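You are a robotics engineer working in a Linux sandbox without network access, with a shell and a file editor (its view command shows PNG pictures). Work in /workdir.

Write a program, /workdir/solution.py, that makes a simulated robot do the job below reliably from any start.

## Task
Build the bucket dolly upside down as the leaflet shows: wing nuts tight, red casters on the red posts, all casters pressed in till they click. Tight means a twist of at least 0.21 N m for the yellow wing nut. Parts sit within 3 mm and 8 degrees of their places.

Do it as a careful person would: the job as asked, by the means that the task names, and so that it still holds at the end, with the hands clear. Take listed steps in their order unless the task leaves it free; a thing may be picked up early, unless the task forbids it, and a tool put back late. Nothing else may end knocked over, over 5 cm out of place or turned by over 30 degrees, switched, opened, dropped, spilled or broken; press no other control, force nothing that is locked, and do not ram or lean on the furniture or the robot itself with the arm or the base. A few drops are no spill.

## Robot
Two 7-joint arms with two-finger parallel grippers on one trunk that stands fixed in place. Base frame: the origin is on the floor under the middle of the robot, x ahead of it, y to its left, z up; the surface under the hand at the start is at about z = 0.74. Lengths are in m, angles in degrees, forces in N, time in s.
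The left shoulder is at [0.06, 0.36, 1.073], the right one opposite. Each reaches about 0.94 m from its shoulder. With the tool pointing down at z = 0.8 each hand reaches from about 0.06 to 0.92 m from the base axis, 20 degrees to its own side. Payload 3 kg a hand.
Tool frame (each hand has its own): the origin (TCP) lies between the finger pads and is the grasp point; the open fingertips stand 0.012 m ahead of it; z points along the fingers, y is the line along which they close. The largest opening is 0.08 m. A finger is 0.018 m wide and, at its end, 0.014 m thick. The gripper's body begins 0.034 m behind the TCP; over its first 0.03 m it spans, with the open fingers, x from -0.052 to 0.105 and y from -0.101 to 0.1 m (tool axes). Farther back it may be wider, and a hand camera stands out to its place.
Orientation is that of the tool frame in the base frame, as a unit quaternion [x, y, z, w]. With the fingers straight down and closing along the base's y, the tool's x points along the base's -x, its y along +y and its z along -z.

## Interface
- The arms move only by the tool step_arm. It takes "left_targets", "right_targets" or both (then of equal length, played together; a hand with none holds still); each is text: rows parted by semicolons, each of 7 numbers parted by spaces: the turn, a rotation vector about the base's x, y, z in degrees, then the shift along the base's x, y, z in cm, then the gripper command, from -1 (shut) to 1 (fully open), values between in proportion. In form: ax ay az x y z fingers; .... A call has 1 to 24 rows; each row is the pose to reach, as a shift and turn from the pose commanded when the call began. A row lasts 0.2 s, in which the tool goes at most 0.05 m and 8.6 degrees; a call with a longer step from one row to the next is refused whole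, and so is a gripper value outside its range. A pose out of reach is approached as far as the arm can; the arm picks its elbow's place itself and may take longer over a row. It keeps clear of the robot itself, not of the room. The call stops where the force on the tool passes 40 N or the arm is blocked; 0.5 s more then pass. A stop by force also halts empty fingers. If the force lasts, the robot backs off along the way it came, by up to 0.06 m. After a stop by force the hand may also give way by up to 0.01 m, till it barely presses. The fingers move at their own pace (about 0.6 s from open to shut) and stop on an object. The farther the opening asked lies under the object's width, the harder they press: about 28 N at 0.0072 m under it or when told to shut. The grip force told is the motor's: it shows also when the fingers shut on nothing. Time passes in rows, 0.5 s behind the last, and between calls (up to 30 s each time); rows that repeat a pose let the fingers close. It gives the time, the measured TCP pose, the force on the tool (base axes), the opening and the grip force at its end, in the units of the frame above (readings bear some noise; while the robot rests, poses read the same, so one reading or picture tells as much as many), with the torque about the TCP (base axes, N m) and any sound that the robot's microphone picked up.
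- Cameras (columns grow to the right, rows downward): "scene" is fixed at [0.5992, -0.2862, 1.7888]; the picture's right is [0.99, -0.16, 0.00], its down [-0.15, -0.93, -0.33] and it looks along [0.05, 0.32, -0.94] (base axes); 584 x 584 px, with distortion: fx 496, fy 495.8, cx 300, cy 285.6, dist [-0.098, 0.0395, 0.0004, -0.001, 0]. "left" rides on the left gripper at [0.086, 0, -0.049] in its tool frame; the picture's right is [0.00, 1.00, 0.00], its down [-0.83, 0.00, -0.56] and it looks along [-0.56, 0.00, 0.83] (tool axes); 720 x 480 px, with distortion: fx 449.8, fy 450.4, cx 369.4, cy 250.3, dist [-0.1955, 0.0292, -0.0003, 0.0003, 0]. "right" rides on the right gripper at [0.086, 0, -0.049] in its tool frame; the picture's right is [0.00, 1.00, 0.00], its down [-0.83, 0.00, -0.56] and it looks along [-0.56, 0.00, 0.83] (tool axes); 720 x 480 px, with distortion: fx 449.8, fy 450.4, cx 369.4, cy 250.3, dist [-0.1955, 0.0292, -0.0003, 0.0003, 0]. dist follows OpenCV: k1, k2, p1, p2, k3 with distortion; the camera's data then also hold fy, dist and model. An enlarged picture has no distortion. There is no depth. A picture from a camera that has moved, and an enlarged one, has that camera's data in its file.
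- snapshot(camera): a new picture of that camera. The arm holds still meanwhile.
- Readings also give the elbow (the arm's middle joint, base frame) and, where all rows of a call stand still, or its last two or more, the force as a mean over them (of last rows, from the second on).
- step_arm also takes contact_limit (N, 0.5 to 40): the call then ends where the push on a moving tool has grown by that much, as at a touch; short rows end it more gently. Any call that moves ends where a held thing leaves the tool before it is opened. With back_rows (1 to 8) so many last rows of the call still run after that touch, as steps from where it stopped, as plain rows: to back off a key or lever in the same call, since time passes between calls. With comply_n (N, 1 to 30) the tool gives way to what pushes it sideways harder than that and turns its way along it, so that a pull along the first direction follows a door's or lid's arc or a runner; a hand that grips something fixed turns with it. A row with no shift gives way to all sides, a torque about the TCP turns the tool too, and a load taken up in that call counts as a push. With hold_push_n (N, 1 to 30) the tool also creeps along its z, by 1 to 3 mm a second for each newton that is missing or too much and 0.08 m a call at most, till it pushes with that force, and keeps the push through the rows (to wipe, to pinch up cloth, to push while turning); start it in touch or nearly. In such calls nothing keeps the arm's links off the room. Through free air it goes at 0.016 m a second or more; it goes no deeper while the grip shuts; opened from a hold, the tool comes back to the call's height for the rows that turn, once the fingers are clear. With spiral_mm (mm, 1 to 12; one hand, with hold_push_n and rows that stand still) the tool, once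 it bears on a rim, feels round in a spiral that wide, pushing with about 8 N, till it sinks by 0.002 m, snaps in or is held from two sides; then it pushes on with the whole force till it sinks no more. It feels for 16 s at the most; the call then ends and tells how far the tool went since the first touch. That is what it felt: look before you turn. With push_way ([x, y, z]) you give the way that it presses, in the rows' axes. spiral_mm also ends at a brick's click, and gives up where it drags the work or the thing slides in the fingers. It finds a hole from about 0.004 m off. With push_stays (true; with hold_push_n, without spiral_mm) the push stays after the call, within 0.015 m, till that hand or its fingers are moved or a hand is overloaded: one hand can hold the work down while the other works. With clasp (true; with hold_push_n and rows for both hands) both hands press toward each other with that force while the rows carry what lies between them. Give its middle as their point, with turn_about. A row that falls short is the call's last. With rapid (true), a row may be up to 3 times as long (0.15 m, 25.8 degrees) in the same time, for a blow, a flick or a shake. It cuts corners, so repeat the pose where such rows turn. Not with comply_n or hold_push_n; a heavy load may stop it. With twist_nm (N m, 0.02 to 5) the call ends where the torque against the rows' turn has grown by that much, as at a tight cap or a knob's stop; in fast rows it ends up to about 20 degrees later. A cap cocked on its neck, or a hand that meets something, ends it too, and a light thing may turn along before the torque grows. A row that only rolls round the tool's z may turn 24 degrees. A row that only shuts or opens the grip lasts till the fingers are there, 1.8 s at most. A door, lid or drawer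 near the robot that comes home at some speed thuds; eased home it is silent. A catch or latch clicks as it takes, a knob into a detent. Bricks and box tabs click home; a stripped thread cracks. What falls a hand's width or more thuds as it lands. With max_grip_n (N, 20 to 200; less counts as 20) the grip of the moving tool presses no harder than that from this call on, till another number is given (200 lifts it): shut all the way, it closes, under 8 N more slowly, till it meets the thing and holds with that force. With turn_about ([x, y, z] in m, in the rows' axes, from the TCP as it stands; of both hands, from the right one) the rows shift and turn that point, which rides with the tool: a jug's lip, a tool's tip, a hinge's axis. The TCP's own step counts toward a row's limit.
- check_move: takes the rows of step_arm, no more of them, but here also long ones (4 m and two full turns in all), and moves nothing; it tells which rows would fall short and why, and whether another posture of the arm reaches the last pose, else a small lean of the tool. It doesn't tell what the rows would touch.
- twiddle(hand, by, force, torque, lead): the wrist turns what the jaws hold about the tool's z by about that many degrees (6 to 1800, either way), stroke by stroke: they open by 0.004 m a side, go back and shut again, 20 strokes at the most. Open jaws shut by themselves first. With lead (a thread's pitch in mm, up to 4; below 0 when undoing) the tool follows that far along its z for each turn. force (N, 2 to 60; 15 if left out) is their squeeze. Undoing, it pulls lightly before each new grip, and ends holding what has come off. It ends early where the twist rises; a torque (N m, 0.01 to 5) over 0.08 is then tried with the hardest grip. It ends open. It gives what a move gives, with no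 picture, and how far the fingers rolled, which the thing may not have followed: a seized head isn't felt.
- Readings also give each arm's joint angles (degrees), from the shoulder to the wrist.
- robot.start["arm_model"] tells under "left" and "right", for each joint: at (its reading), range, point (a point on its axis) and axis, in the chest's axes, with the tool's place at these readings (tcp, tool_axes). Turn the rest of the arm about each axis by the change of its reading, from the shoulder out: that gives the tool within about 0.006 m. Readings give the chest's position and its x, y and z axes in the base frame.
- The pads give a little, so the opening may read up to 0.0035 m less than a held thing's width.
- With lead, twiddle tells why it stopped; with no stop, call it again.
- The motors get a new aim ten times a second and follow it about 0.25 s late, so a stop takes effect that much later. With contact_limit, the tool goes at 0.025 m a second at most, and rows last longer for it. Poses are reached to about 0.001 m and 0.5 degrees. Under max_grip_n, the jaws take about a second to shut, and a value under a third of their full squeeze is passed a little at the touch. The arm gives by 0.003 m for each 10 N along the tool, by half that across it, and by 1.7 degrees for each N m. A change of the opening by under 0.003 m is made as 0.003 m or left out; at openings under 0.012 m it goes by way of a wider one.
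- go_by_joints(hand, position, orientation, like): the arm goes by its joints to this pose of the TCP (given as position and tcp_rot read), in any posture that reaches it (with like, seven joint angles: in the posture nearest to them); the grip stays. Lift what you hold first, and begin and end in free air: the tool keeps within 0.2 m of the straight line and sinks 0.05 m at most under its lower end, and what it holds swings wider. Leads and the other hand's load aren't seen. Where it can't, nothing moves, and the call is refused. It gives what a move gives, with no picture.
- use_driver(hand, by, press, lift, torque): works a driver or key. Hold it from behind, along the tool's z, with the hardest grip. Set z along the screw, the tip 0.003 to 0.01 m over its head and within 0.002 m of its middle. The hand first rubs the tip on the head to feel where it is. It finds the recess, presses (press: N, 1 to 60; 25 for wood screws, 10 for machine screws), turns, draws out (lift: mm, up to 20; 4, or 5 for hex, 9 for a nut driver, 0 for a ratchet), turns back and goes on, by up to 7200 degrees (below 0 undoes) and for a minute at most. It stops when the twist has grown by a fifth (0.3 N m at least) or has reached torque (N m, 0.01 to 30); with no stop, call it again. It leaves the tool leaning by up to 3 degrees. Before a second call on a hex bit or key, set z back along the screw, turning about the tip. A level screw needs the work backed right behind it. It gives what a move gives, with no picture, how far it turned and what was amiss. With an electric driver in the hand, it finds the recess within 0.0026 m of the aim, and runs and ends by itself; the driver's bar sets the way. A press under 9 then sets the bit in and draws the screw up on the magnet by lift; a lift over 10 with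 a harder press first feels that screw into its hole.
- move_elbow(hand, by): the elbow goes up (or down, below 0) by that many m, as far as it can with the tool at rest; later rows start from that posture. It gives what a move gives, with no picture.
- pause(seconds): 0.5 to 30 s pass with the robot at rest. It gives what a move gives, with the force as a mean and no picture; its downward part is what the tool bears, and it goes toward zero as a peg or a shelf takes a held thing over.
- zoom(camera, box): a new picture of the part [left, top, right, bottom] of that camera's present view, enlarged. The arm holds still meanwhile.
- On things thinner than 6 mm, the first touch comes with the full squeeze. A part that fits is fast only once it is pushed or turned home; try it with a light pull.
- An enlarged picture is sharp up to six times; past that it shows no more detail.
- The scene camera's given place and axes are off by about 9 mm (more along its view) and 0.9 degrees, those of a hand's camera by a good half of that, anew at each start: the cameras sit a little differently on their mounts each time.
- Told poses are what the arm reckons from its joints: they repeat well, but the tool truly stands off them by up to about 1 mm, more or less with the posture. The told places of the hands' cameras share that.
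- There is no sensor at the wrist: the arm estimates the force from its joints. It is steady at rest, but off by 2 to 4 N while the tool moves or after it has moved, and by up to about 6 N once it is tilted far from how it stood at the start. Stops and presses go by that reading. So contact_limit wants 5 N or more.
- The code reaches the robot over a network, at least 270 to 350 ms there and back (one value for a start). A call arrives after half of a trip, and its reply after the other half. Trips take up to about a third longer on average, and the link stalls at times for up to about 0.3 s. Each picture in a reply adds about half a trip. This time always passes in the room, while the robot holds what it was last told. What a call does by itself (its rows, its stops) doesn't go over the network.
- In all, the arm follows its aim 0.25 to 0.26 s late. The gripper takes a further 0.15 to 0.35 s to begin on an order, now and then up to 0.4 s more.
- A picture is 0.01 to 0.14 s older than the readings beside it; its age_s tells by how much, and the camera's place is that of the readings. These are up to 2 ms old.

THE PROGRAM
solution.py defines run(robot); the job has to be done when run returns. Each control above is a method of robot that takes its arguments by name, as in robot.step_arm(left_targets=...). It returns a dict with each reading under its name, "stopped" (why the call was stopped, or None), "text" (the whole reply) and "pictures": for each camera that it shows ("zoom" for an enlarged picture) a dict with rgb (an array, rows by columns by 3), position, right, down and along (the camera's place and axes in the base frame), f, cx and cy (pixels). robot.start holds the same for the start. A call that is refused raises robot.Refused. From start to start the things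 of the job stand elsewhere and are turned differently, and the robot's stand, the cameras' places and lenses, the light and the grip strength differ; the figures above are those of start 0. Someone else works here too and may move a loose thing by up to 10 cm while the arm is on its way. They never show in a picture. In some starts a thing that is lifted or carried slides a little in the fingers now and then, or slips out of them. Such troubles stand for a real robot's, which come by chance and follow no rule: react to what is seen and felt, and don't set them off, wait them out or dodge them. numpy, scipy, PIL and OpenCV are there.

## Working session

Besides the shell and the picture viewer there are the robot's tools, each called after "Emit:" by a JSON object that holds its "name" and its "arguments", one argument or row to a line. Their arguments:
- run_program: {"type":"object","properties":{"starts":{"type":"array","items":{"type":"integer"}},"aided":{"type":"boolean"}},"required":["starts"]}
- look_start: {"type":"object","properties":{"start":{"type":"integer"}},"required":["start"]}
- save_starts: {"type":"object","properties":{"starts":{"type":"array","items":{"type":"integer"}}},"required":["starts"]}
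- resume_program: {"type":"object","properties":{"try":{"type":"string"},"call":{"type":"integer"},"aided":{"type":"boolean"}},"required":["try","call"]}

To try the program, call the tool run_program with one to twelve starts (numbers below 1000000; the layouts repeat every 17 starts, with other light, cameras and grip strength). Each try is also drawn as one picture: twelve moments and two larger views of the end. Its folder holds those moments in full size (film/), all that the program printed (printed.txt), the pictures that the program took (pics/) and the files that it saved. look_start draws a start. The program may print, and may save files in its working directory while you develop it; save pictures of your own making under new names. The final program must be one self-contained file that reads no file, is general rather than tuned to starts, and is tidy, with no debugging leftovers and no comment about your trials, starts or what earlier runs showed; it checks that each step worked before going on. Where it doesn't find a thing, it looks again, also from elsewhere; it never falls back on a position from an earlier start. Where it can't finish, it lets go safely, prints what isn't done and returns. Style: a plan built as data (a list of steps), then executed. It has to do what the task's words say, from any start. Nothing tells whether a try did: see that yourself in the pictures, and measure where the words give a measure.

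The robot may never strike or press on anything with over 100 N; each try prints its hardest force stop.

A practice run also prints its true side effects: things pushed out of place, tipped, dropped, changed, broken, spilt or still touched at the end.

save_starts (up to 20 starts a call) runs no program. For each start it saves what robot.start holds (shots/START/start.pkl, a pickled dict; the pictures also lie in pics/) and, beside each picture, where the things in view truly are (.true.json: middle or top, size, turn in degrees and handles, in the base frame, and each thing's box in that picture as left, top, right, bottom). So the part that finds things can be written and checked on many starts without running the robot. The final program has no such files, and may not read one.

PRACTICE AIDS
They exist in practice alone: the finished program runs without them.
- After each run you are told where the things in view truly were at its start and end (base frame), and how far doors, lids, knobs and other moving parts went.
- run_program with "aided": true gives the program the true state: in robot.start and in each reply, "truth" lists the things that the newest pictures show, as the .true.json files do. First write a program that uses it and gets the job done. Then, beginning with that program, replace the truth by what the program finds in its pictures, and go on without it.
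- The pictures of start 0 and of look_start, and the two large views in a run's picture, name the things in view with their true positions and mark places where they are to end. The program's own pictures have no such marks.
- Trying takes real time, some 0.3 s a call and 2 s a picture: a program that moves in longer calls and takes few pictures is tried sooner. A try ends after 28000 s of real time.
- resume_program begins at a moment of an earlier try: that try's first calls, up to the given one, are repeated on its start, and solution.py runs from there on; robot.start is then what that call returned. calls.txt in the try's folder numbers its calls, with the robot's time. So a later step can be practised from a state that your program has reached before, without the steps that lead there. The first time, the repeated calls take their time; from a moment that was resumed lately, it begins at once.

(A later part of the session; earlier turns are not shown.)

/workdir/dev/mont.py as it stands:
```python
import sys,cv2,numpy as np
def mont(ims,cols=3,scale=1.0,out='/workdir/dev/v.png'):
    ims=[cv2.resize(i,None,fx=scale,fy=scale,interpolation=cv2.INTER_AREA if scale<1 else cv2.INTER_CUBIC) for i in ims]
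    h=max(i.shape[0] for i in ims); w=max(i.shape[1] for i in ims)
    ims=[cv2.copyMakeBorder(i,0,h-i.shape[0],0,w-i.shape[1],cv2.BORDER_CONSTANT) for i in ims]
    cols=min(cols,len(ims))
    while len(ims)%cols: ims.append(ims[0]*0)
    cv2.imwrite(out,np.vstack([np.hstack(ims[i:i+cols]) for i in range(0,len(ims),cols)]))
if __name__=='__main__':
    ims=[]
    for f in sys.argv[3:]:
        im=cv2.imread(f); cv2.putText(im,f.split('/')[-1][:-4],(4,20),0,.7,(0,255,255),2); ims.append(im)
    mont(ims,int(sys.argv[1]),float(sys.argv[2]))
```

```bash
cd /workdir; cut -c1-260 runs/017_start8/log.txt; echo; head -30 runs/017_start1/log.txt | cut -c1-220
```

```text
== find the base and the table [call 0, t 0, real 0, cpu 1]
    #3 snapshot {'camera': 'scene'}
== calibrate the hands' cameras [call 3, t 7, real 16, cpu 6]
    #5 snapshot {'camera': 'left'}
    #7 snapshot {'camera': 'left'}
    #9 snapshot {'camera': 'left'}
    #11 snapshot {'camera': 'left'}
  mount [ 0.0009  0.0008  0.0037  0.0029 -0.0055  0.0006] [792.7, 64.6, 739.6] yaw -88.1 tilt 0.0
== calibrate the hands' cameras [call 11, t 27, real 47, cpu 9]
    #14 go_b l 1 {'hand': 'left', 'like': [-29.0, -32.8, -19.6, 147.4, -11.6, 64.4, 9.3]}   z 1.0802 F [0.2, 1.2, -0.5] Tz 0.16 w 0.0799
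    #16 snapshot {'camera': 'right'}
    #18 snapshot {'camera': 'right'}
    #20 snapshot {'camera': 'right'}
    #22 snapshot {'camera': 'right'}
  mount [-0.001  -0.0078  0.0057 -0.0015  0.0076 -0.0129] [793.7, 64.1, 739.5] yaw -88.3 tilt 0.0
== find the parts [call 22, t 56, real 88, cpu 12]
    #25 go_b r 1 {'hand': 'right', 'like': [-22.3, -34.1, -25.5, 147.2, -15.2, 65.2, 12.7]}   z 1.0794 F [-0.7, 0.9, -0.1] Tz -0.01 w 0.0799
    #26 snapshot {'camera': 'scene'}
    #27 zoom {'camera': 'scene', 'box': [142, 137, 448, 443]}
    #28 zoom {'camera': 'scene', 'box': [53, 234, 402, 583]}
    #29 zoom {'camera': 'scene', 'box': [212, 42, 481, 311]}
  seek brace 1 [[861.0, 332.0, 759.0, 0]] [1s]
  seek socket 5 [[687.0, 425.0, 749.0, 0], [650.0, 370.0, 753.0, 0], [762.0, 319.0, 753.0, 0], [650.0, 270.0, 753.0, 0], [650.0, 320.0, 753.0, 0]] [1s]
  seek nut 3 [[756.0, 270.0, 750.0, 0], [755.0, 392.0, 750.0, 0], [742.0, 433.0, 746.0, 0]] [5s]
  seek red caster 2 [[832.0, -128.0, 758.0, 91], [749.0, -206.0, 762.0, 91]] [2s]
  seek grey caster 3 [[844.0, -201.0, 810.0, 0], [652.0, -200.0, 810.0, 0], [819.0, -275.0, 756.0, 89]] [4s]
== draw the base within reach [call 29, t 68, real 128, cpu 28]
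  shift [-0.1   0.04  0.  ]
  pick base c2.1 w34/47 l (0.682,0.140,0.801) lean 0@-66 tw 111 bend 38 sl 144 part [793.7, 64.1, 739.5] yaw -88.3 tilt 0.0 [0s]
    #31 snapshot {'camera': 'left'}
  review base:0.76 socket t:0.66 socket:0.88 socket:0.85 socket:0.86 socket:0.84 nut:0.76 | base [792.9, 64.5, 739.6] yaw -88.2 tilt 0.0 [1s]
  seen base q 0.76 [792.9, 64.5, 739.6] yaw -88.2 tilt 0.0 err [-0.2, -0.1, -0.4] t0 hand yaw 46.7
  pick base c0.9 w34/47 l (0.681,0.140,0.801) lean 0@-39 tw 111 bend 38 sl 145 part [792.9, 64.5, 739.6] yaw -88.2 tilt 0.0 [0s]
  shift [-0.1   0.04  0.  ]
    #33 step l 7 {'contact_limit': 8.0}   z 0.8006 F [-0.6, 0.7, 0.9] Tz 0.23 w 0.047
  grasped w 0.0329 f 41.0 joints [9.0, 42.0, 11.0, 101.0, -12.0, 39.0, 74.0]
    #35 step l 21 {'contact_limit': 16}   z 0.8001 F [2.4, -0.3, 0.3] Tz 0.29 w 0.0329
    #39 snapshot {'camera': 'left'}
== bring far parts nearer [call 39, t 113, real 195, cpu 31]
== lay the brace over the studs [call 39, t 113, real 195, cpu 31]
  pick brace c1.5 w36/45 l (0.860,0.332,0.766) lean 10@-60 tw -21 bend 53 sl 16 part [860.7, 331.6, 743.9] yaw -0.8 tilt 0.1 [0s]
    #41 snapshot {'camera': 'left'}
  review base:0.64 socket t:0.89 brace:0.91 socket:0.95 nut:0.89 | base [693.1, 102.8, 739.8] yaw -88.0 tilt 0.0 [2s]
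  seen brace q 0.91 [859.3, 332.1, 743.8] yaw -0.8 tilt 0.1 err [-0.6, 0.6, 0.3] t0 hand yaw -60.8
  pick brace c0.4 w36/45 l (0.859,0.333,0.766) lean 10@-61 tw -22 bend 53 sl 17 part [859.3, 332.1, 743.8] yaw -0.8 tilt 0.1 [0s]
    #43 step l 7 {'contact_limit': 8.0}   z 0.7663 F [-0.5, 0.3, -0.4] Tz 0.13 w 0.0448
  grasped w 0.0352 f 40.9 joints [-12.0, 74.0, 25.0, 51.0, -18.0, 54.0, -56.0]
  place the brace c1.6 l (0.692,0.103,0.798) lean 10@-28 tw 37 bend 25 sl 152 t0 [0s]
    #47 snapshot {'camera': 'left'}
  held q 0.82 turn [0.5, 0.3, 0.3] shift [0.3, -0.2, -0.2] err [-0.4, 0.5, -0.4] t0 joints [5.0, 39.0, 18.0, 103.0, -20.0, 30.0, 6.0]
  review base:0.75 caster t:0.82 red cast:0.53 grey cas:0.60 | base [693.0, 104.2, 739.5] yaw -88.1 tilt 0.0 [1s]
  place the brace c0.3 l (0.693,0.104,0.797) lean 10@-25 tw 38 bend 24 sl 154 t0 [0s]
    #49 step l 5 {'contact_limit': 8.0}   z 0.7984 F [-1.4, 0.0, 0.9] Tz 0.23 w 0.0352
    #52 snapshot {'camera': 'left'}
  review base:0.81 caster t:0.74 red cast:0.67 grey cas:0.74 brace:0.91 | base [693.2, 104.3, 739.6] yaw -88.1 tilt 0.0 [2s]
  seen brace q 0.91 [692.9, 104.2, 775.9] yaw 32.7 tilt 0.3 err [-0.0, 0.4, 0.3] t0 hand yaw -27.3
  sits the brace True [0.1, -0.4, 0.2] yaw 120.8 tilt 0.3
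== set the wing nuts on the studs [call 52, t 137, real 244, cpu 36]
  pick nut c1.8 w16/25 l (0.743,0.432,0.757) lean 10@124 tw -7 bend 47 sl 94 part [741.8, 432.9, 740.0] yaw 124.1 tilt 0.1 [1s]
    #54 snapshot {'camera': 'left'}
  review socket t:0.69 socket:0.96 socket:0.97 socket:0.89 socket:0.87 nut:0.92 nut:0.92 | base [693.2, 104.3, 739.6] yaw -88.1 tilt 0.0 [1s]
  seen nut q 0.92 [741.0, 432.6, 739.9] yaw 123.1 tilt 0.1 err [0.0, -0.4, 0.1] t0 hand yaw -56.3
  pick nut c0.3 w16/25 l (0.742,0.431,0.757) lean 10@123 tw -8 bend 47 sl 95 part [741.0, 432.6, 739.9] yaw 123.1 tilt 0.1 [0s]
    #56 step l 7 {'contact_limit': 8.0}   z 0.7577 F [0.5, 0.5, 1.2] Tz 0.2 w 0.0252
  grasped w 0.0152 f 41.4 joints [-16.0, 53.0, 14.0, 86.0, -27.0, 50.0, -45.0]
  place wing nut 2 c1.0 l (0.663,0.152,0.798) lean 10@122 tw 13 bend 48 sl 137 t0 [0s]
    #60 snapshot {'camera': 'left'}
  held q 0.84 turn [0.2, -0.6, 0.5] shift [0.4, -0.0, 0.0] err [-0.7, 0.2, -0.2] t0 joints [1.0, 40.0, 22.0, 98.0, -25.0, 55.0, -22.0]
  review base:0.72 | base [693.2, 104.0, 739.6] yaw -88.1 tilt 0.0 [0s]
  place wing nut 2 c0.2 l (0.664,0.152,0.798) lean 11@121 tw 14 bend 49 sl 135 t0 [0s]
    #62 step l 3 {'contact_limit': 8.0}   z 0.8053 F [-0.4, -0.7, -0.1] Tz 0.26 w 0.0152
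    #65 snapshot {'camera': 'left'}
  review base:0.78 nut:0.70 nut:0.84 | base [693.1, 104.4, 739.4] yaw -88.0 tilt 0.0 [1s]
  seen nut q 0.84 [662.4, 153.5, 787.7] yaw 122.2 tilt 0.2 err [-0.6, 0.5, -0.2] t0 hand yaw -57.5
  sits wing nut 2 True [0.2, 0.0, 6.7] yaw -149.8 tilt 0.2
== set the wing nuts on the studs [call 65, t 162, real 288, cpu 41]
  pick nut c2.9 w16/25 l (0.754,0.391,0.765) lean 0@-93 tw 55 bend 40 sl 104 part [754.1, 391.0, 743.8] yaw 13.0 tilt 0.1 [1s]
    #67 snapshot {'camera': 'left'}
  review socket t:0.83 socket:0.97 socket:0.87 nut:0.90 nut:0.92 | base [693.1, 104.4, 739.4] yaw -88.0 tilt 0.0 [1s]
  seen nut q 0.92 [754.1, 392.2, 743.8] yaw 13.0 tilt 0.1 err [0.2, 0.2, -0.1] t0 hand yaw 12.9
  pick nut c1.4 w16/25 l (0.754,0.392,0.765) lean 0@152 tw 55 bend 41 sl 104 part [754.1, 392.2, 743.8] yaw 13.0 tilt 0.1 [0s]
    #69 step l 7 {'contact_limit': 8.0}   z 0.7653 F [0.9, 0.4, 0.1] Tz 0.19 w 0.0252
  grasped w 0.0144 f 41.4 joints [-9.0, 51.0, 8.0, 89.0, -9.0, 41.0, 16.0]
  place wing nut 1 c1.0 l (0.751,0.106,0.803) lean 0@172 tw 82 bend 50 sl 68 t0 [0s]
    #73 snapshot {'camera': 'left'}
  held q 0.55 turn [-0.5, -0.7, 0.7] shift [-0.0, 0.1, -0.4] err [0.6, 0.9, -0.5] t0 joints [12.0, 51.0, 11.0, 77.0, -10.0, 53.0, 42.0]
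  review base:0.85 nut:0.00 | base [693.1, 104.9, 739.3] yaw -88.0 tilt 0.0 [0s]
  place wing nut 1 c0.2 l (0.751,0.107,0.802) lean 1@-126 tw 82 bend 50 sl 67 t0 [0s]
    #75 step l 3 {'contact_limit': 8.0}   z 0.8092 F [-0.1, 0.7, 2.0] Tz -0.03 w 0.0144
    #78 snapshot {'camera': 'left'}
  review base:0.88 socket t:0.62 socket:0.80 nut:0.00 nut:0.86 | base [692.8, 105.0, 739.5] yaw -87.9 tilt 0.0 [1s]
  seen nut q 0.86 [751.6, 107.3, 787.3] yaw 18.0 tilt 0.1 err [0.6, 0.3, -0.5] t0 hand yaw 17.9
  sits wing nut 1 True [-0.2, 0.8, 6.2] yaw 105.9 tilt 0.1
== set the wing nuts on the studs [call 78, t 187, real 335, cpu 45]
  pick nut c4.1 w30/39 l (0.755,0.273,0.763) lean 20@-92 tw -63 bend 44 sl 95 part [755.0, 269.9, 743.7] yaw 179.3 tilt 0.5 [0s]
    #80 snapshot {'camera': 'left'}
  review base:0.57 socket t:0.89 caster t:0.18 socket:0.88 socket:0.84 nut:0.92 | base [693.3, 105.4, 739.6] yaw -87.8 tilt 0.0 [1s]
  seen nut q 0.92 [754.6, 269.4, 743.8] yaw 179.8 tilt 0.4 err [-0.3, -0.6, -0.1] t0 hand yaw -90.6
  pick nut c3.3 w30/39 l (0.755,0.274,0.768) lean 20@-91 tw -63 bend 44 sl 97 part [754.6, 269.4, 743.8] yaw 179.8 tilt 0.4 [0s]
    #82 step l 7 {'contact_limit': 8.0}   z 0.7677 F [-1.9, -0.2, 0.9] Tz 0.27 w 0.0385
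  grasped w 0.0289 f 41.4 joints [-27.0, 60.0, 38.0, 88.0, -18.0, 42.0, -82.0]
  place wing nut 3 c1.7 l (0.666,0.058,0.805) lean 20@-88 tw -47 bend 33 sl 147 t0 [0s]
    #86 snapshot {'camera': 'left'}
  held q 0.85 turn [-0.7, 4.2, 0.1] shift [1.0, 0.1, -0.8] err [-0.6, -0.8, -0.4] t1 joints [-14.0, 48.0, 41.0, 104.0, -18.0, 32.0, -58.0]
  review base:0.87 caster t:0.34 red cast:0.68 | base [692.5, 105.4, 739.6] yaw -87.8 tilt 0.0 [1s]
  place wing nut 3 c1.4 l (0.668,0.058,0.804) lean 24@-119 tw -73 bend 51 sl 110 t0 [0s]
    #88 snapshot {'camera': 'left'}
  held q 0.83 turn [0.0, -2.0, -0.1] shift [0.2, 0.0, -0.6] err [-1.2, -0.4, -0.1] t4 joints [-18.0, 56.0, 48.0, 93.0, -20.0, 50.0, -87.0]
  review base:0.91 caster t:0.66 red cast:0.22 grey cas:0.50 | base [692.6, 105.4, 739.7] yaw -87.8 tilt 0.0 [2s]
  place wing nut 3 c0.7 l (0.667,0.057,0.804) lean 22@-120 tw -71 bend 50 sl 112 t0 [0s]
    #90 step l 3 {'contact_limit': 8.0}   z 0.8116 F [-1.6, -0.1, 0.3] Tz 0.15 w 0.0289
    #93 snapshot {'camera': 'left'}
  review base:0.86 caster t:0.67 red cast:0.72 grey cas:0.72 nut:0.91 | base [693.2, 106.5, 739.5] yaw -87.8 tilt 0.0 [2s]
  seen nut q 0.91 [665.6, 54.2, 787.8] yaw 152.5 tilt 0.3 err [-1.4, 0.3, -0.1] t0 hand yaw -118.2
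  sits wing nut 3 True [1.0, -0.5, 6.7] yaw -119.6 tilt 0.3
== tighten the wing nuts [call 93, t 217, real 402, cpu 53]
  room left -215 85
    #95 snapshot {'camera': 'left'}
  review base:0.86 socket t:0.58 | base [693.1, 106.3, 739.7] yaw -87.9 tilt 0.0 [1s]
  seen nut q 0.83 [751.9, 108.5, 787.7] yaw 17.5 tilt 0.1 err [-0.1, 0.5, -0.2] t0 hand yaw 17.8
  sits wing nut 1 True [-0.1, 0.8, 6.4] yaw 105.4 tilt 0.1
    #97 step l 4 {'contact_limit': 8.0}   z 0.8076 F [-0.5, 1.4, 0.3] Tz 0.12 w 0.0389
    #106 snapshot {'camera': 'left'}
  review base:0.74 | base [694.4, 107.7, 739.5] yaw -88.5 tilt 0.0 [0s]
  seen nut q 0.85 [751.7, 108.9, 784.5] yaw -150.7 tilt 0.2 err [-1.2, -0.1, -1.3] t0 hand yaw -162.3
  sits wing nut 1 True [0.3, -0.6, 3.4] yaw -62.2 tilt 0.2
    #109 step l 4 {'contact_limit': 8.0}   z 0.805 F [0.0, 0.1, 2.6] Tz 0.16 w 0.0374
    #116 snapshot {'camera': 'left'}
  review base:0.76 | base [694.2, 107.8, 739.3] yaw -89.0 tilt 0.0 [0s]
  seen nut q 0.86 [751.6, 108.6, 782.4] yaw -144.5 tilt 0.2 err [-0.4, 0.6, -1.4] t0 hand yaw -150.8
  sits wing nut 1 True [0.2, -0.6, 1.6] yaw -55.4 tilt 0.1
    #119 step l 4 {'contact_limit': 8.0}   z 0.8019 F [0.7, -0.3, 0.3] Tz 0.1 w 0.0377
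    #121 step l 4 {'hold_push_n': 24.0}   z 0.8019 F [-7.0, 4.7, 22.8] Tz 0.09 w 0.0148
    #122 step l 18 {'twist_nm': 0.3, 'hold_push_n': 24.0}   z 0.8013 F [2.8, -0.2, 23.8] Tz 0.15 w 0.0148
  TROUBLE the left hand was held up
== get clear [call 124, t 307, real 603, cpu 55]
== find the parts [call 126, t 310, real 606, cpu 55]
    #129 go_b l 1 {'hand': 'left', 'like': [-29.0, -32.8, -19.6, 147.4, -11.6, 64.4, 9.3]}   z 1.0801 F [-1.1, 1.4, 0.0] Tz 0.27 w 0.0377
    #130 snapshot {'camera': 'scene'}
    #131 zoom {'camera': 'scene', 'box': [129, 149, 438, 458]}
    #132 zoom {'camera': 'scene', 'box': [38, 231, 390, 583]}
    #133 zoom {'camera': 'scene', 'box': [202, 51, 474, 323]}
== tighten the wing nuts [call 133, t 320, real 636, cpu 63]
  room left -215 85
    #135 snapshot {'camera': 'left'}
  review base:0.84 | base [696.8, 106.8, 739.3] yaw -89.3 tilt 0.0 [0s]
  seen nut q 0.85 [755.0, 107.2, 782.0] yaw 155.8 tilt 0.1 err [0.0, 0.2, -0.8] t0 hand yaw -24.6
  sits wing nut 1 True [0.3, 0.2, 1.1] yaw -114.9 tilt 0.1
    #137 step l 4 {'contact_limit': 8.0}   z 0.8018 F [0.4, 0.1, -0.8] Tz 0.26 w 0.0377
    #139 step l 4 {'hold_push_n': 24.0}   z 0.8014 F [-5.4, 2.4, 21.3] Tz 0.26 w 0.0148
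    #140 step l 13 {'twist_nm': 0.3, 'hold_push_n': 24.0} stopped in row 13 (left hand): the torque grew by the amount asked; the commanded pose is now the measured one  z 0.8011 F [-0.9, -1.5, 2.4] Tz 0.19 w 0.0144
    #141 step l 5 {'twist_nm': 0.5, 'hold_push_n': 24.0}   z 0.801 F [-4.0, 1.5, 21.6] Tz 0.43 w 0.0148
  TROUBLE the left hand was held up
== get clear [call 143, t 353, real 697, cpu 64]
== find the parts [call 145, t 355, real 700, cpu 64]
    #148 go_b l 1 {'hand': 'left', 'like': [-29.0, -32.8, -19.6, 147.4, -11.6, 64.4, 9.3]}   z 1.0804 F [-0.2, -0.8, 1.5] Tz 0.15 w 0.0377
    #149 snapshot {'camera': 'scene'}
    #150 zoom {'camera': 'scene', 'box': [129, 148, 438, 457]}
    #151 zoom {'camera': 'scene', 'box': [38, 231, 390, 583]}
    #152 zoom {'camera': 'scene', 'box': [202, 50, 474, 322]}
  seek nut 1 [] [3s]
== set the wing nuts on the studs [call 152, t 366, real 731, cpu 73]
    #153 snapshot {'camera': 'scene'}
    #154 zoom {'camera': 'scene', 'box': [129, 148, 438, 457]}
    #155 zoom {'camera': 'scene', 'box': [38, 231, 390, 583]}
    #156 zoom {'camera': 'scene', 'box': [202, 50, 474, 322]}
  seek nut 1 [] [3s]
    #157 zoom {'camera': 'scene', 'box': [243, 211, 448, 416]}
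    #158 zoom {'camera': 'scene', 'box': [126, 173, 323, 370]}
    #159 zoom {'camera': 'scene', 'box': [172, 338, 404, 570]}
    #160 zoom {'camera': 'scene', 'box': [45, 289, 266, 510]}
    #161 zoom {'camera': 'scene', 'box': [300, 113, 481, 294]}
    #162 zoom {'camera': 'scene', 'box': [193, 81, 369, 257]}
    #163 zoom {'camera': 'scene', 'box': [344, 35, 506, 197]}
    #164 zoom {'camera': 'scene', 'box': [247, 9, 405, 167]}
  seek nut 1 [] [5s]
    #166 snapshot {'camera': 'left'}
  seek nut 1 [] [1s]
    #168 snapshot {'camera': 'left'}
  seek nut 1 [] [1s]
    #170 snapshot {'camera': 'left'}
  seek nut 1 [] [0s]
    #172 snapshot {'camera': 'left'}
  seek nut 1 [] [0s]
    #175 snapshot {'camera': 'right'}
  seek nut 1 [] [1s]
    #177 snapshot {'camera': 'right'}
  seek nut 1 [] [0s]
    #179 snapshot {'camera': 'right'}
  seek nut 1 [] [1s]
    #181 snapshot {'camera': 'right'}
  seek nut 1 [] [0s]
  TROUBLE no nut is in sight
== get clear [call 181, t 429, real 841, cpu 93]
== find the parts [call 181, t 429, real 841, cpu 93]
    #183 snapshot {'camera': 'scene'}
    #184 zoom {'camera': 'scene', 'box': [129, 148, 438, 457]}
    #185 zoom {'camera': 'scene', 'box': [38, 231, 390, 583]}
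    #186 zoom {'camera': 'scene', 'box': [202, 50, 474, 322]}
  seek nut 1 [] [3s]
== set the wing nuts on the studs [call 186, t 434, real 866, cpu 103]
    #187 snapshot {'camera': 'scene'}
    #188 zoom {'camera': 'scene', 'box': [129, 148, 438, 457]}
    #189 zoom {'camera': 'scene', 'box': [38, 231, 390, 583]}
    #190 zoom {'camera': 'scene', 'box': [202, 50, 474, 322]}
  seek nut 1 [] [3s]
    #191 zoom {'camera': 'scene', 'box': [243, 211, 448, 416]}
    #192 zoom {'camera': 'scene', 'box': [126, 173, 323, 370]}
    #193 zoom {'camera': 'scene', 'box': [172, 338, 404, 570]}
    #194 zoom {'camera': 'scene', 'box': [45, 289, 266, 510]}
    #195 zoom {'camera': 'scene', 'box': [300, 113, 481, 294]}
    #196 zoom {'camera': 'scene', 'box': [193, 81, 369, 257]}
    #197 zoom {'camera': 'scene', 'box': [344, 35, 506, 197]}
    #198 zoom {'camera': 'scene', 'box': [247, 9, 405, 167]}
  seek nut 1 [] [5s]
    #200 snapshot {'camera': 'left'}
  seek nut 1 [] [1s]
    #202 snapshot {'camera': 'left'}
  seek nut 1 [] [1s]
    #204 snapshot {'camera': 'left'}
  seek nut 1 [] [0s]
    #206 snapshot {'camera': 'left'}
  seek nut 1 [] [0s]
    #209 snapshot {'camera': 'right'}
  seek nut 1 [] [1s]
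    #211 snapshot {'camera': 'right'}
  seek nut 1 [] [1s]
    #213 snapshot {'camera': 'right'}
  seek nut 1 [] [0s]
    #215 snapshot {'camera': 'right'}
  seek nut 1 [] [0s]
  TROUBLE no nut is in sight
stopped
end [call 215, t 500, real 986, cpu 123]

== find the base and the table [call 0, t 0, real 0, cpu 1]
    #3 snapshot {'camera': 'scene'}
== calibrate the hands' cameras [call 3, t 7, real 14, cpu 5]
    #5 snapshot {'camera': 'left'}
    #7 snapshot {'camera': 'left'}
    #9 snapshot {'camera': 'left'}
    #11 snapshot {'camera': 'left'}
  mount [ 0.0024 -0.0004 -0.0049 -0.0031  0.0053  0.007 ] [673.0, -45.4, 739.4] yaw -91.6 tilt 0.0
== calibrate the hands' cameras [call 11, t 26, real 45, cpu 8]
    #14 go_b l 1 {'hand': 'left', 'like': [-27.8, -33.2, -20.6, 147.6, -12.5, 64.3, 10.3]}   z 1.0795 F [-1.3, -0.2, 2.2] Tz 0.2 w 0.0799
    #16 snapshot {'camera': 'right'}
    #18 snapshot {'camera': 'right'}
    #20 snapshot {'camera': 'right'}
    #22 snapshot {'camera': 'right'}
  TROUBLE the right camera's views of the base don't agree
== get clear [call 22, t 54, real 85, cpu 10]
== find the base and the table [call 22, t 54, real 85, cpu 10]
    #25 go_b r 1 {'hand': 'right', 'like': [-19.3, -35.1, -28.3, 147.2, -17.2, 65.6, 14.3]}   z 1.0799 F [1.8, 2.5, 0.3] Tz 0.01 w 0.0799
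    #26 snapshot {'camera': 'scene'}
== calibrate the hands' cameras [call 26, t 66, real 105, cpu 14]
    #28 snapshot {'camera': 'right'}
    #30 snapshot {'camera': 'right'}
    #32 snapshot {'camera': 'right'}
    #34 snapshot {'camera': 'right'}
  TROUBLE the right camera's views of the base don't agree
== get clear [call 34, t 86, real 135, cpu 16]
== find the base and the table [call 34, t 86, real 135, cpu 16]
    #37 go_b r 1 {'hand': 'right', 'like': [-19.3, -35.1, -28.3, 147.2, -17.2, 65.6, 14.3]}   z 1.08 F [0.2, 1.3, 0.0] Tz 0.07 w 0.0799
    #38 snapshot {'camera': 'scene'}
== calibrate the hands' cameras [call 38, t 97, real 155, cpu 19]
```

```bash
cd /workdir; ls runs/017_start8 runs/017_start1/pics | head -40; sed -n '119,126p;139,144p' runs/017_start8/calls.txt | cut -c1-420
```

```text
runs/017_start1/pics:
000_left.json
000_left.png
000_right.json
000_right.png
000_scene.json
000_scene.png
004_scene.json
004_scene.png
007_left.json
007_left.png
009_left.json
009_left.png
012_left.json
012_left.png
014_left.json
014_left.png
021_right.json
021_right.png
024_right.json
024_right.png
027_right.json
027_right.png
029_right.json
029_right.png
035_scene.json
035_scene.png
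038_right.json
038_right.png
040_right.json
040_right.png
043_right.json
043_right.png
045_right.json
045_right.png
051_scene.json
051_scene.png
054_right.json
054_right.png
056_right.json
119 295.8 s step_arm
120 297.2 s step_arm
121 298.9 s step_arm
122 303.7 s step_arm
123 305.5 s step_arm
124 306.9 s step_arm
125 308.0 s step_arm
126 309.6 s step_arm
139 343.3 s step_arm
140 346.9 s step_arm
141 349.1 s step_arm
142 351.4 s step_arm
143 352.8 s step_arm
144 353.8 s step_arm
```

```bash
cd /workdir; cat src/a_geom.py src/d_view.py src/e_fit.py
```

```text
"""Builds the bucket dolly: brace, wing nuts, caster sockets and casters on the upturned base."""
import functools
import itertools
from collections import Counter, namedtuple
from dataclasses import dataclass

import cv2
import numpy as np
from scipy import ndimage
from scipy.spatial.transform import Rotation

MM = 1e-3
X, Y, Z = np.eye(3)


# ---------------------------------------------------------------- poses (4 x 4 matrices)

def pose(rotation=None, position=(0, 0, 0)):
    out = np.eye(4)
    if rotation is not None:
        out[:3, :3] = rotation
    out[:3, 3] = position
    return out


def turn(axis, degrees):
    return Rotation.from_rotvec(np.asarray(axis, float) * degrees, degrees=True).as_matrix()


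def spin(axis, degrees):
    return pose(turn(axis, degrees))


def shift(x=0.0, y=0.0, z=0.0):
    return pose(None, (x, y, z))


def inverse(p):
    return pose(p[:3, :3].T, -p[:3, :3].T @ p[:3, 3])


def apply(p, points):
    return np.asarray(points) @ p[:3, :3].T + p[:3, 3]


def small_motion(six):
    """The pose for a rotation vector (radians) followed by a shift."""
    return pose(Rotation.from_rotvec(six[:3]).as_matrix(), six[3:])


def six_of(p):
    return np.r_[Rotation.from_matrix(p[:3, :3]).as_rotvec(), p[:3, 3]]


def unit(v):
    v = np.asarray(v, float)
    return v / np.maximum(np.linalg.norm(v, axis=-1, keepdims=True), 1e-12)


def length(v):
    return float(np.linalg.norm(v))


def angle_between(a, b):
    return float(np.degrees(np.arccos(np.clip(unit(a) @ unit(b), -1, 1))))


def turn_between(a, b):
    """Degrees from one pose's orientation to another's."""
    return float(np.degrees(np.arccos(np.clip((np.sum(a[:3, :3] * b[:3, :3]) - 1) / 2, -1, 1))))


def aligning(a, b):
    """The smallest rotation that takes direction a to direction b."""
    axis = np.cross(a, b)
    if length(axis) < 1e-9:
        axis = np.cross(a, X if abs(a[0]) < 0.9 else Y)
    return turn(unit(axis), angle_between(a, b))


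def heading(v):
    return float(np.degrees(np.arctan2(v[1], v[0])))


def toward(degrees):
    return turn(Z, degrees)[:, 0]


def wrapped(degrees, period=360.0):
    return (degrees + period / 2) % period - period / 2


def blend(a, b, share):
    rotation = Rotation.from_matrix(b[:3, :3] @ a[:3, :3].T).as_rotvec() * share
    return pose(Rotation.from_rotvec(rotation).as_matrix() @ a[:3, :3], a[:3, 3] + share * (b[:3, 3] - a[:3, 3]))


def tilt(p):
    return angle_between(p[:3, 2], Z)

# ---------------------------------------------------------------- pictures

def soft(value, width):
    return np.clip(0.5 + value / (2 * width), 0, 1)


class View:
    """One picture with its camera. The mount is the camera's true place within its told one."""

    def __init__(self, picture, camera):
        self.camera = camera
        axes = Rotation.from_matrix(np.array([picture[k] for k in ("right", "down", "along")]).T).as_matrix()
        self.told = pose(axes, picture["position"])
        self.f = np.array([picture["f"], picture.get("fy", picture["f"])])
        self.centre = np.array([picture["cx"], picture["cy"]]) - 0.5
        self.dist = np.array(picture.get("dist", np.zeros(5)), float)
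        self.rgb = np.asarray(picture["rgb"])
        self.size = np.array(self.rgb.shape[1::-1])
        self.smooth = cv2.GaussianBlur(self.rgb.astype(np.float32), (0, 0), 0.8)
        self.blockers = []
        self._colours = None

    @property
    def place(self):
        return self.told @ self.camera.mount

    @property
    def eye(self):
        return self.place[:3, 3]

    def pixels_of_local(self, q):
        xy = q[..., :2] / np.maximum(q[..., 2:], 1e-3)
        x, y = xy[..., 0], xy[..., 1]
        r2 = np.minimum(x * x + y * y, 2.0)
        k1, k2, p1, p2, k3 = self.dist
        gain = 1 + r2 * (k1 + r2 * (k2 + r2 * k3))
        bent = np.stack([x * gain + 2 * p1 * x * y + p2 * (r2 + 2 * x * x),
                         y * gain + p1 * (r2 + 2 * y * y) + 2 * p2 * x * y], axis=-1)
        return bent * self.f + self.centre

    def pixels(self, points):
        return self.pixels_of_local(apply(inverse(self.place), points))

    def rays(self, pixels):
        matrix = np.array([[self.f[0], 0, self.centre[0]], [0, self.f[1], self.centre[1]], [0, 0, 1]])
        xy = cv2.undistortPointsIter(np.asarray(pixels, float).reshape(-1, 1, 2), matrix, self.dist, None, None,
                                     (cv2.TERM_CRITERIA_COUNT, 30, 0)).reshape(-1, 2)
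        return unit(np.c_[xy, np.ones(len(xy))]) @ self.place[:3, :3].T

    def on_level(self, pixels, height):
        rays = self.rays(pixels)
        return self.eye + rays * ((height - self.eye[2]) / np.minimum(rays[:, 2], -1e-3))[:, None]

    def inside(self, pixels, border=2):
        return np.all((pixels >= border) & (pixels <= self.size - 1 - border), axis=-1)

    def shows(self, points):
        """Which points no blocker hides."""
        free = np.ones(len(points), bool)
        for shape, at in self.blockers:
            free[free] = ~shape.hides(apply(inverse(at), points[free]), apply(inverse(at), self.eye), 1.5 * MM)
        return free

    def pixel_size(self, point):
        return length(point - self.eye) / self.f[0]

    @property
    def colours(self):
        """For each pixel, how much it looks like each of COLOURS (0 to 1)."""
        if self._colours is None:
            r, g, b = np.log(self.smooth * self.camera.balance.astype(np.float32) + 10).transpose(2, 0, 1)
            warm, cool = r - g, b - g
            neutral = soft(0.15 - np.abs(warm), 0.05) * soft(cool + 0.2, 0.06) * soft(0.2 - cool, 0.05)
            maps = dict(grey=neutral, white=neutral,
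                        red=soft(warm - 0.52, 0.1) * soft(cool + 0.4, 0.1),
                        blue=soft(cool - 0.27, 0.08) * soft(-warm - 0.02, 0.1),
                        yellow=soft(-cool - 0.72, 0.12) * soft(0.42 - warm, 0.08),
                        teal=soft(-warm - 0.3, 0.1) * soft(0.18 - cool, 0.06))
            self._colours = np.dstack([maps[name] for name in COLOURS])
        return self._colours


def sample(image, pixels):
    """Bilinear values of an image at a (rows, columns, 2) array of pixels."""
    pixels = np.asarray(pixels, np.float32)
    return cv2.remap(image, pixels[..., 0], pixels[..., 1], cv2.INTER_LINEAR, borderMode=cv2.BORDER_REPLICATE)


def nearest(image, pixels):
    u = np.clip(np.rint(pixels[..., 0]), 0, image.shape[1] - 1).astype(int)
    v = np.clip(np.rint(pixels[..., 1]), 0, image.shape[0] - 1).astype(int)
    return image[v, u]


# ---------------------------------------------------------------- fitting shapes to the edges in pictures

Edges = namedtuple("Edges", "view index normal found weight in_frame")


def find_edges(view, shape, at, reach):
    """Looks across each visible edge of the shape, within reach (m), for its match in the picture."""
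    index, outward = shape.seen_edges(apply(inverse(at), view.eye))
    points = apply(at, shape.points[index])
    pixels = view.pixels(points)
    keep = view.inside(pixels, 3)
    in_frame = keep.sum()
    keep[keep] = view.shows(points[keep])
    if keep.sum() < 8:
        return None
    index, outward, points, pixels = index[keep], outward[keep], points[keep], pixels[keep]
    step = view.pixels(points + 0.2 * MM * shape.along[index] @ at[:3, :3].T) - pixels
    along = unit(step)
    normal = np.c_[along[:, 1], -along[:, 0]]
    off = np.sum((view.pixels(points + 0.2 * MM * outward @ at[:3, :3].T) - pixels) * normal, axis=1)
    normal[off < 0] *= -1
    size = view.pixel_size(points.mean(axis=0))
    span = float(np.clip(reach / size, 1.6, 40))
    offsets = np.arange(-int(span) - 3, int(span) + 4)
    line = pixels[:, None] + offsets[None, :, None] * normal[:, None]
    profile = sum(sample(view.smooth, line + k * along[:, None]) for k in (-1.5, 0, 1.5)) / 3
    change = np.linalg.norm(profile[:, 2:] - profile[:, :-2], axis=2)
    strength = change / (0.5 * profile[:, 1:-1].mean(axis=2) + 60)
    peak = (change[:, 1:-1] >= change[:, :-2]) & (change[:, 1:-1] > change[:, 2:])
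    middle = offsets[2:-2]
    own = nearest(view.colours, line[:, :-4])[np.arange(len(index)), :, shape.colour[index]]
    fitting = np.where(outward.any(axis=1)[:, None], 0.35 + 0.65 * own, 1.0)
    merit = peak * np.sqrt(strength[:, 1:-1]) * fitting * np.exp(-0.5 * (middle / (0.7 * span)) ** 2)
    row, best = np.arange(len(index)), merit.argmax(axis=1)
    before, top, after = (change[row, best + k] for k in range(3))
    fine = np.clip(0.5 * (before - after) / np.minimum(before - 2 * top + after, -1e-6), -0.5, 0.5)
    weight = peak[row, best] * np.clip((strength[row, best + 1] - 0.03) / 0.12, 0, 1) * fitting[row, best]
    foreshortening = np.clip(np.linalg.norm(step, axis=1) * size / (0.2 * MM), 0, 1)
    return Edges(view, index, normal, pixels + (middle[best] + fine)[:, None] * normal,
                 np.c_[weight * foreshortening, foreshortening], in_frame)


def edge_misses(edges, points, at):
    """Pixels from each model edge to its match, and their slopes for moves of the thing and of the camera."""
    view = edges.view
    to_camera = inverse(view.place) @ at
    local = apply(to_camera, points)
    pixels = view.pixels_of_local(local)
    slope = np.stack([np.sum((view.pixels_of_local(local + 1e-5 * axis) - pixels) * edges.normal, axis=1)
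                      for axis in np.eye(3)], axis=1) / 1e-5
    own = slope @ to_camera[:3, :3]
    return (np.sum((edges.found - pixels) * edges.normal, axis=1),
            np.c_[np.cross(points, own), own], -np.c_[np.cross(local, slope), slope])


def spread(turn_degrees, shift_mm):
    """How far a pose may be off, about and along each axis."""
    return np.r_[np.radians(turn_degrees) * np.ones(3), np.asarray(shift_mm) * MM * np.ones(3)]


UPRIGHT = spread((0.02, 0.02, 60), 50)
FIXED = spread(0.005, 0.01)
ARM_ERROR = spread(0.06, 0.3)
MOUNT_ERROR = spread(0.8, 8)


def fit(shape, at, views, reaches, doubt, axes=None, calibrate=None):
    """Moves the shape onto the edges in the views; with calibrate, that camera's mount is fitted too.

    The doubt holds for the shape's middle, in the given axes (else the base frame's)."""
    frame = expected = pose(axes, apply(at, shape.middle))
    within = inverse(frame) @ at
    points = apply(within, shape.points)
    prior = np.r_[doubt, MOUNT_ERROR] ** -2.0
    for reach in reaches:
        matches = [e for e in (find_edges(v, shape, frame @ within, reach * MM) for v in views) if e is not None]
        for _ in range(3):
            normal = np.diag(prior)
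            pull = -prior * np.r_[six_of(inverse(expected) @ frame), six_of(calibrate.mount if calibrate else pose())]
            for edges in matches:
                miss, by_thing, by_camera = edge_misses(edges, points[edges.index], frame)
                scale = max(0.8, 0.35 * reach * MM / edges.view.pixel_size(frame[:3, 3]))
                weight = edges.weight[:, 0] / (1 + (miss / scale) ** 2) ** 2 / (2 * scale) ** 2
                slopes = np.c_[by_thing, by_camera * (edges.view.camera is calibrate), by_camera]
                h, g = slopes.T @ (slopes * weight[:, None]), slopes.T @ (weight * miss)
                gain = h[:12, 12:] @ np.linalg.inv(h[12:, 12:] + np.diag(edges.view.camera.shake ** -2.0))
                normal += h[:12, :12] - gain @ h[12:, :12]
                pull += g[:12] - gain @ g[12:]
            step = np.linalg.solve(normal, pull)
            frame = frame @ small_motion(step[:6])
            if calibrate:
                calibrate.mount = calibrate.mount @ small_motion(step[6:])
    return frame @ within


def match_quality(shape, at, views, tolerance=0.6):
    """The share of the shape's visible edges that the pictures show within the tolerance (mm)."""
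    met = seen = 0.0
    for view in views:
        size = view.pixel_size(at[:3, 3])
        limit = max(0.9, tolerance * MM / size)
        edges = find_edges(view, shape, at, 2 * limit * size)
        if edges is not None:
            miss = edge_misses(edges, shape.points[edges.index], at)[0]
            met += np.sum(np.minimum(2 * edges.weight[:, 0], edges.weight[:, 1]) * np.exp(-0.5 * (miss / limit) ** 2))
            seen += max(edges.weight[:, 1].sum(), 0.4 * edges.in_frame)
    return met / seen if seen > 15 else 0.0
```

```bash
cd /workdir/dev; OMP_NUM_THREADS=1 python mont.py 2 0.8 ../runs/017_start1/pics/0{21,24,27,29}_right.png; cat common.py
```

```text
import pickle,glob,os,sys,time
for _f in sorted(glob.glob('/workdir/src/[a-j]_*.py')): exec(compile(open(_f).read(),_f,'exec'))
from mont import mont
class Cam0:
    def __init__(s): s.mount=np.eye(4); s.balance=np.ones(3); s.shake=ARM_ERROR
def loadview(path,cam):
    p=pickle.load(open(path+'.pkl','rb')); p['rgb']=cv2.imread(path+'.png')[:,:,::-1].copy()
    v=View(p,cam); v.meta=p; v.name=path.split('/')[-1]; return v
def overlay(v,items,scale=2,crop=True,found=None):
    im=cv2.resize(v.rgb[:,:,::-1],None,fx=scale,fy=scale,interpolation=cv2.INTER_CUBIC); allp=[]
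    for sh,at in items:
        i,o=sh.seen_edges(apply(inverse(at),v.eye)); P=apply(at,sh.points[i])
        px=(v.pixels(P)+.5)*scale-.5; ok=v.inside(px/scale)
        allp.append(px[ok])
        for p in px[ok]: cv2.circle(im,(int(p[0]*16),int(p[1]*16)),12,(0,255,0),-1,cv2.LINE_AA,4)
    if crop and sum(len(a) for a in allp):
        a=np.vstack(allp); lo=np.maximum(a.min(0)-25,0).astype(int); hi=(a.max(0)+25).astype(int); im=im[lo[1]:hi[1],lo[0]:hi[0]]
    return np.ascontiguousarray(im)
def fitsize(im,w=580,h=440):
    s=min(w/im.shape[1],h/im.shape[0]); return cv2.resize(im,None,fx=s,fy=s,interpolation=cv2.INTER_AREA if s<1 else cv2.INTER_CUBIC)
np.set_printoptions(precision=4,suppress=True,linewidth=200)
def basepose(t): return pose(turn(Z,t['yaw']),[*t['centre'][:2],.74])@shift(0,-.0128,0)
CAL=[12,12,10,8,6,5,4,4,3,3,2,2,1.5,1.5]
def dataset(d):
    class D: pass
    D.cams={k:Camera(k,ARM_ERROR) for k in 'lrs'}
    D.v={os.path.basename(f)[:-4]:None for f in glob.glob(d+'/*.pkl')}
    for n in D.v: D.v[n]=loadview(d+'/'+n,D.cams[n[0] if n[1] in 'bt' and n[0] in 'lr' else 's'])
    D.truth=D.v['full'].meta['truth']; return D
def desc(T): return f"{(T[:3,3]*1000).round(1)} yaw {heading(T[:3,0]):.2f}"
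def fk(m,q):
    T=np.eye(4); out=[]
    for p,a,at,v in zip(m['point'],m['axis'],m['at'],q):
        p=np.array(p)+[0,0,1.073]; out.append((apply(T,p),T[:3,:3]@a)); T=T@shift(*p)@spin(unit(a),v-at)@shift(*-p)
    return out,T@pose(np.array(m['tool_axes']).T,np.array(m['tcp'])+[0,0,1.073])
```

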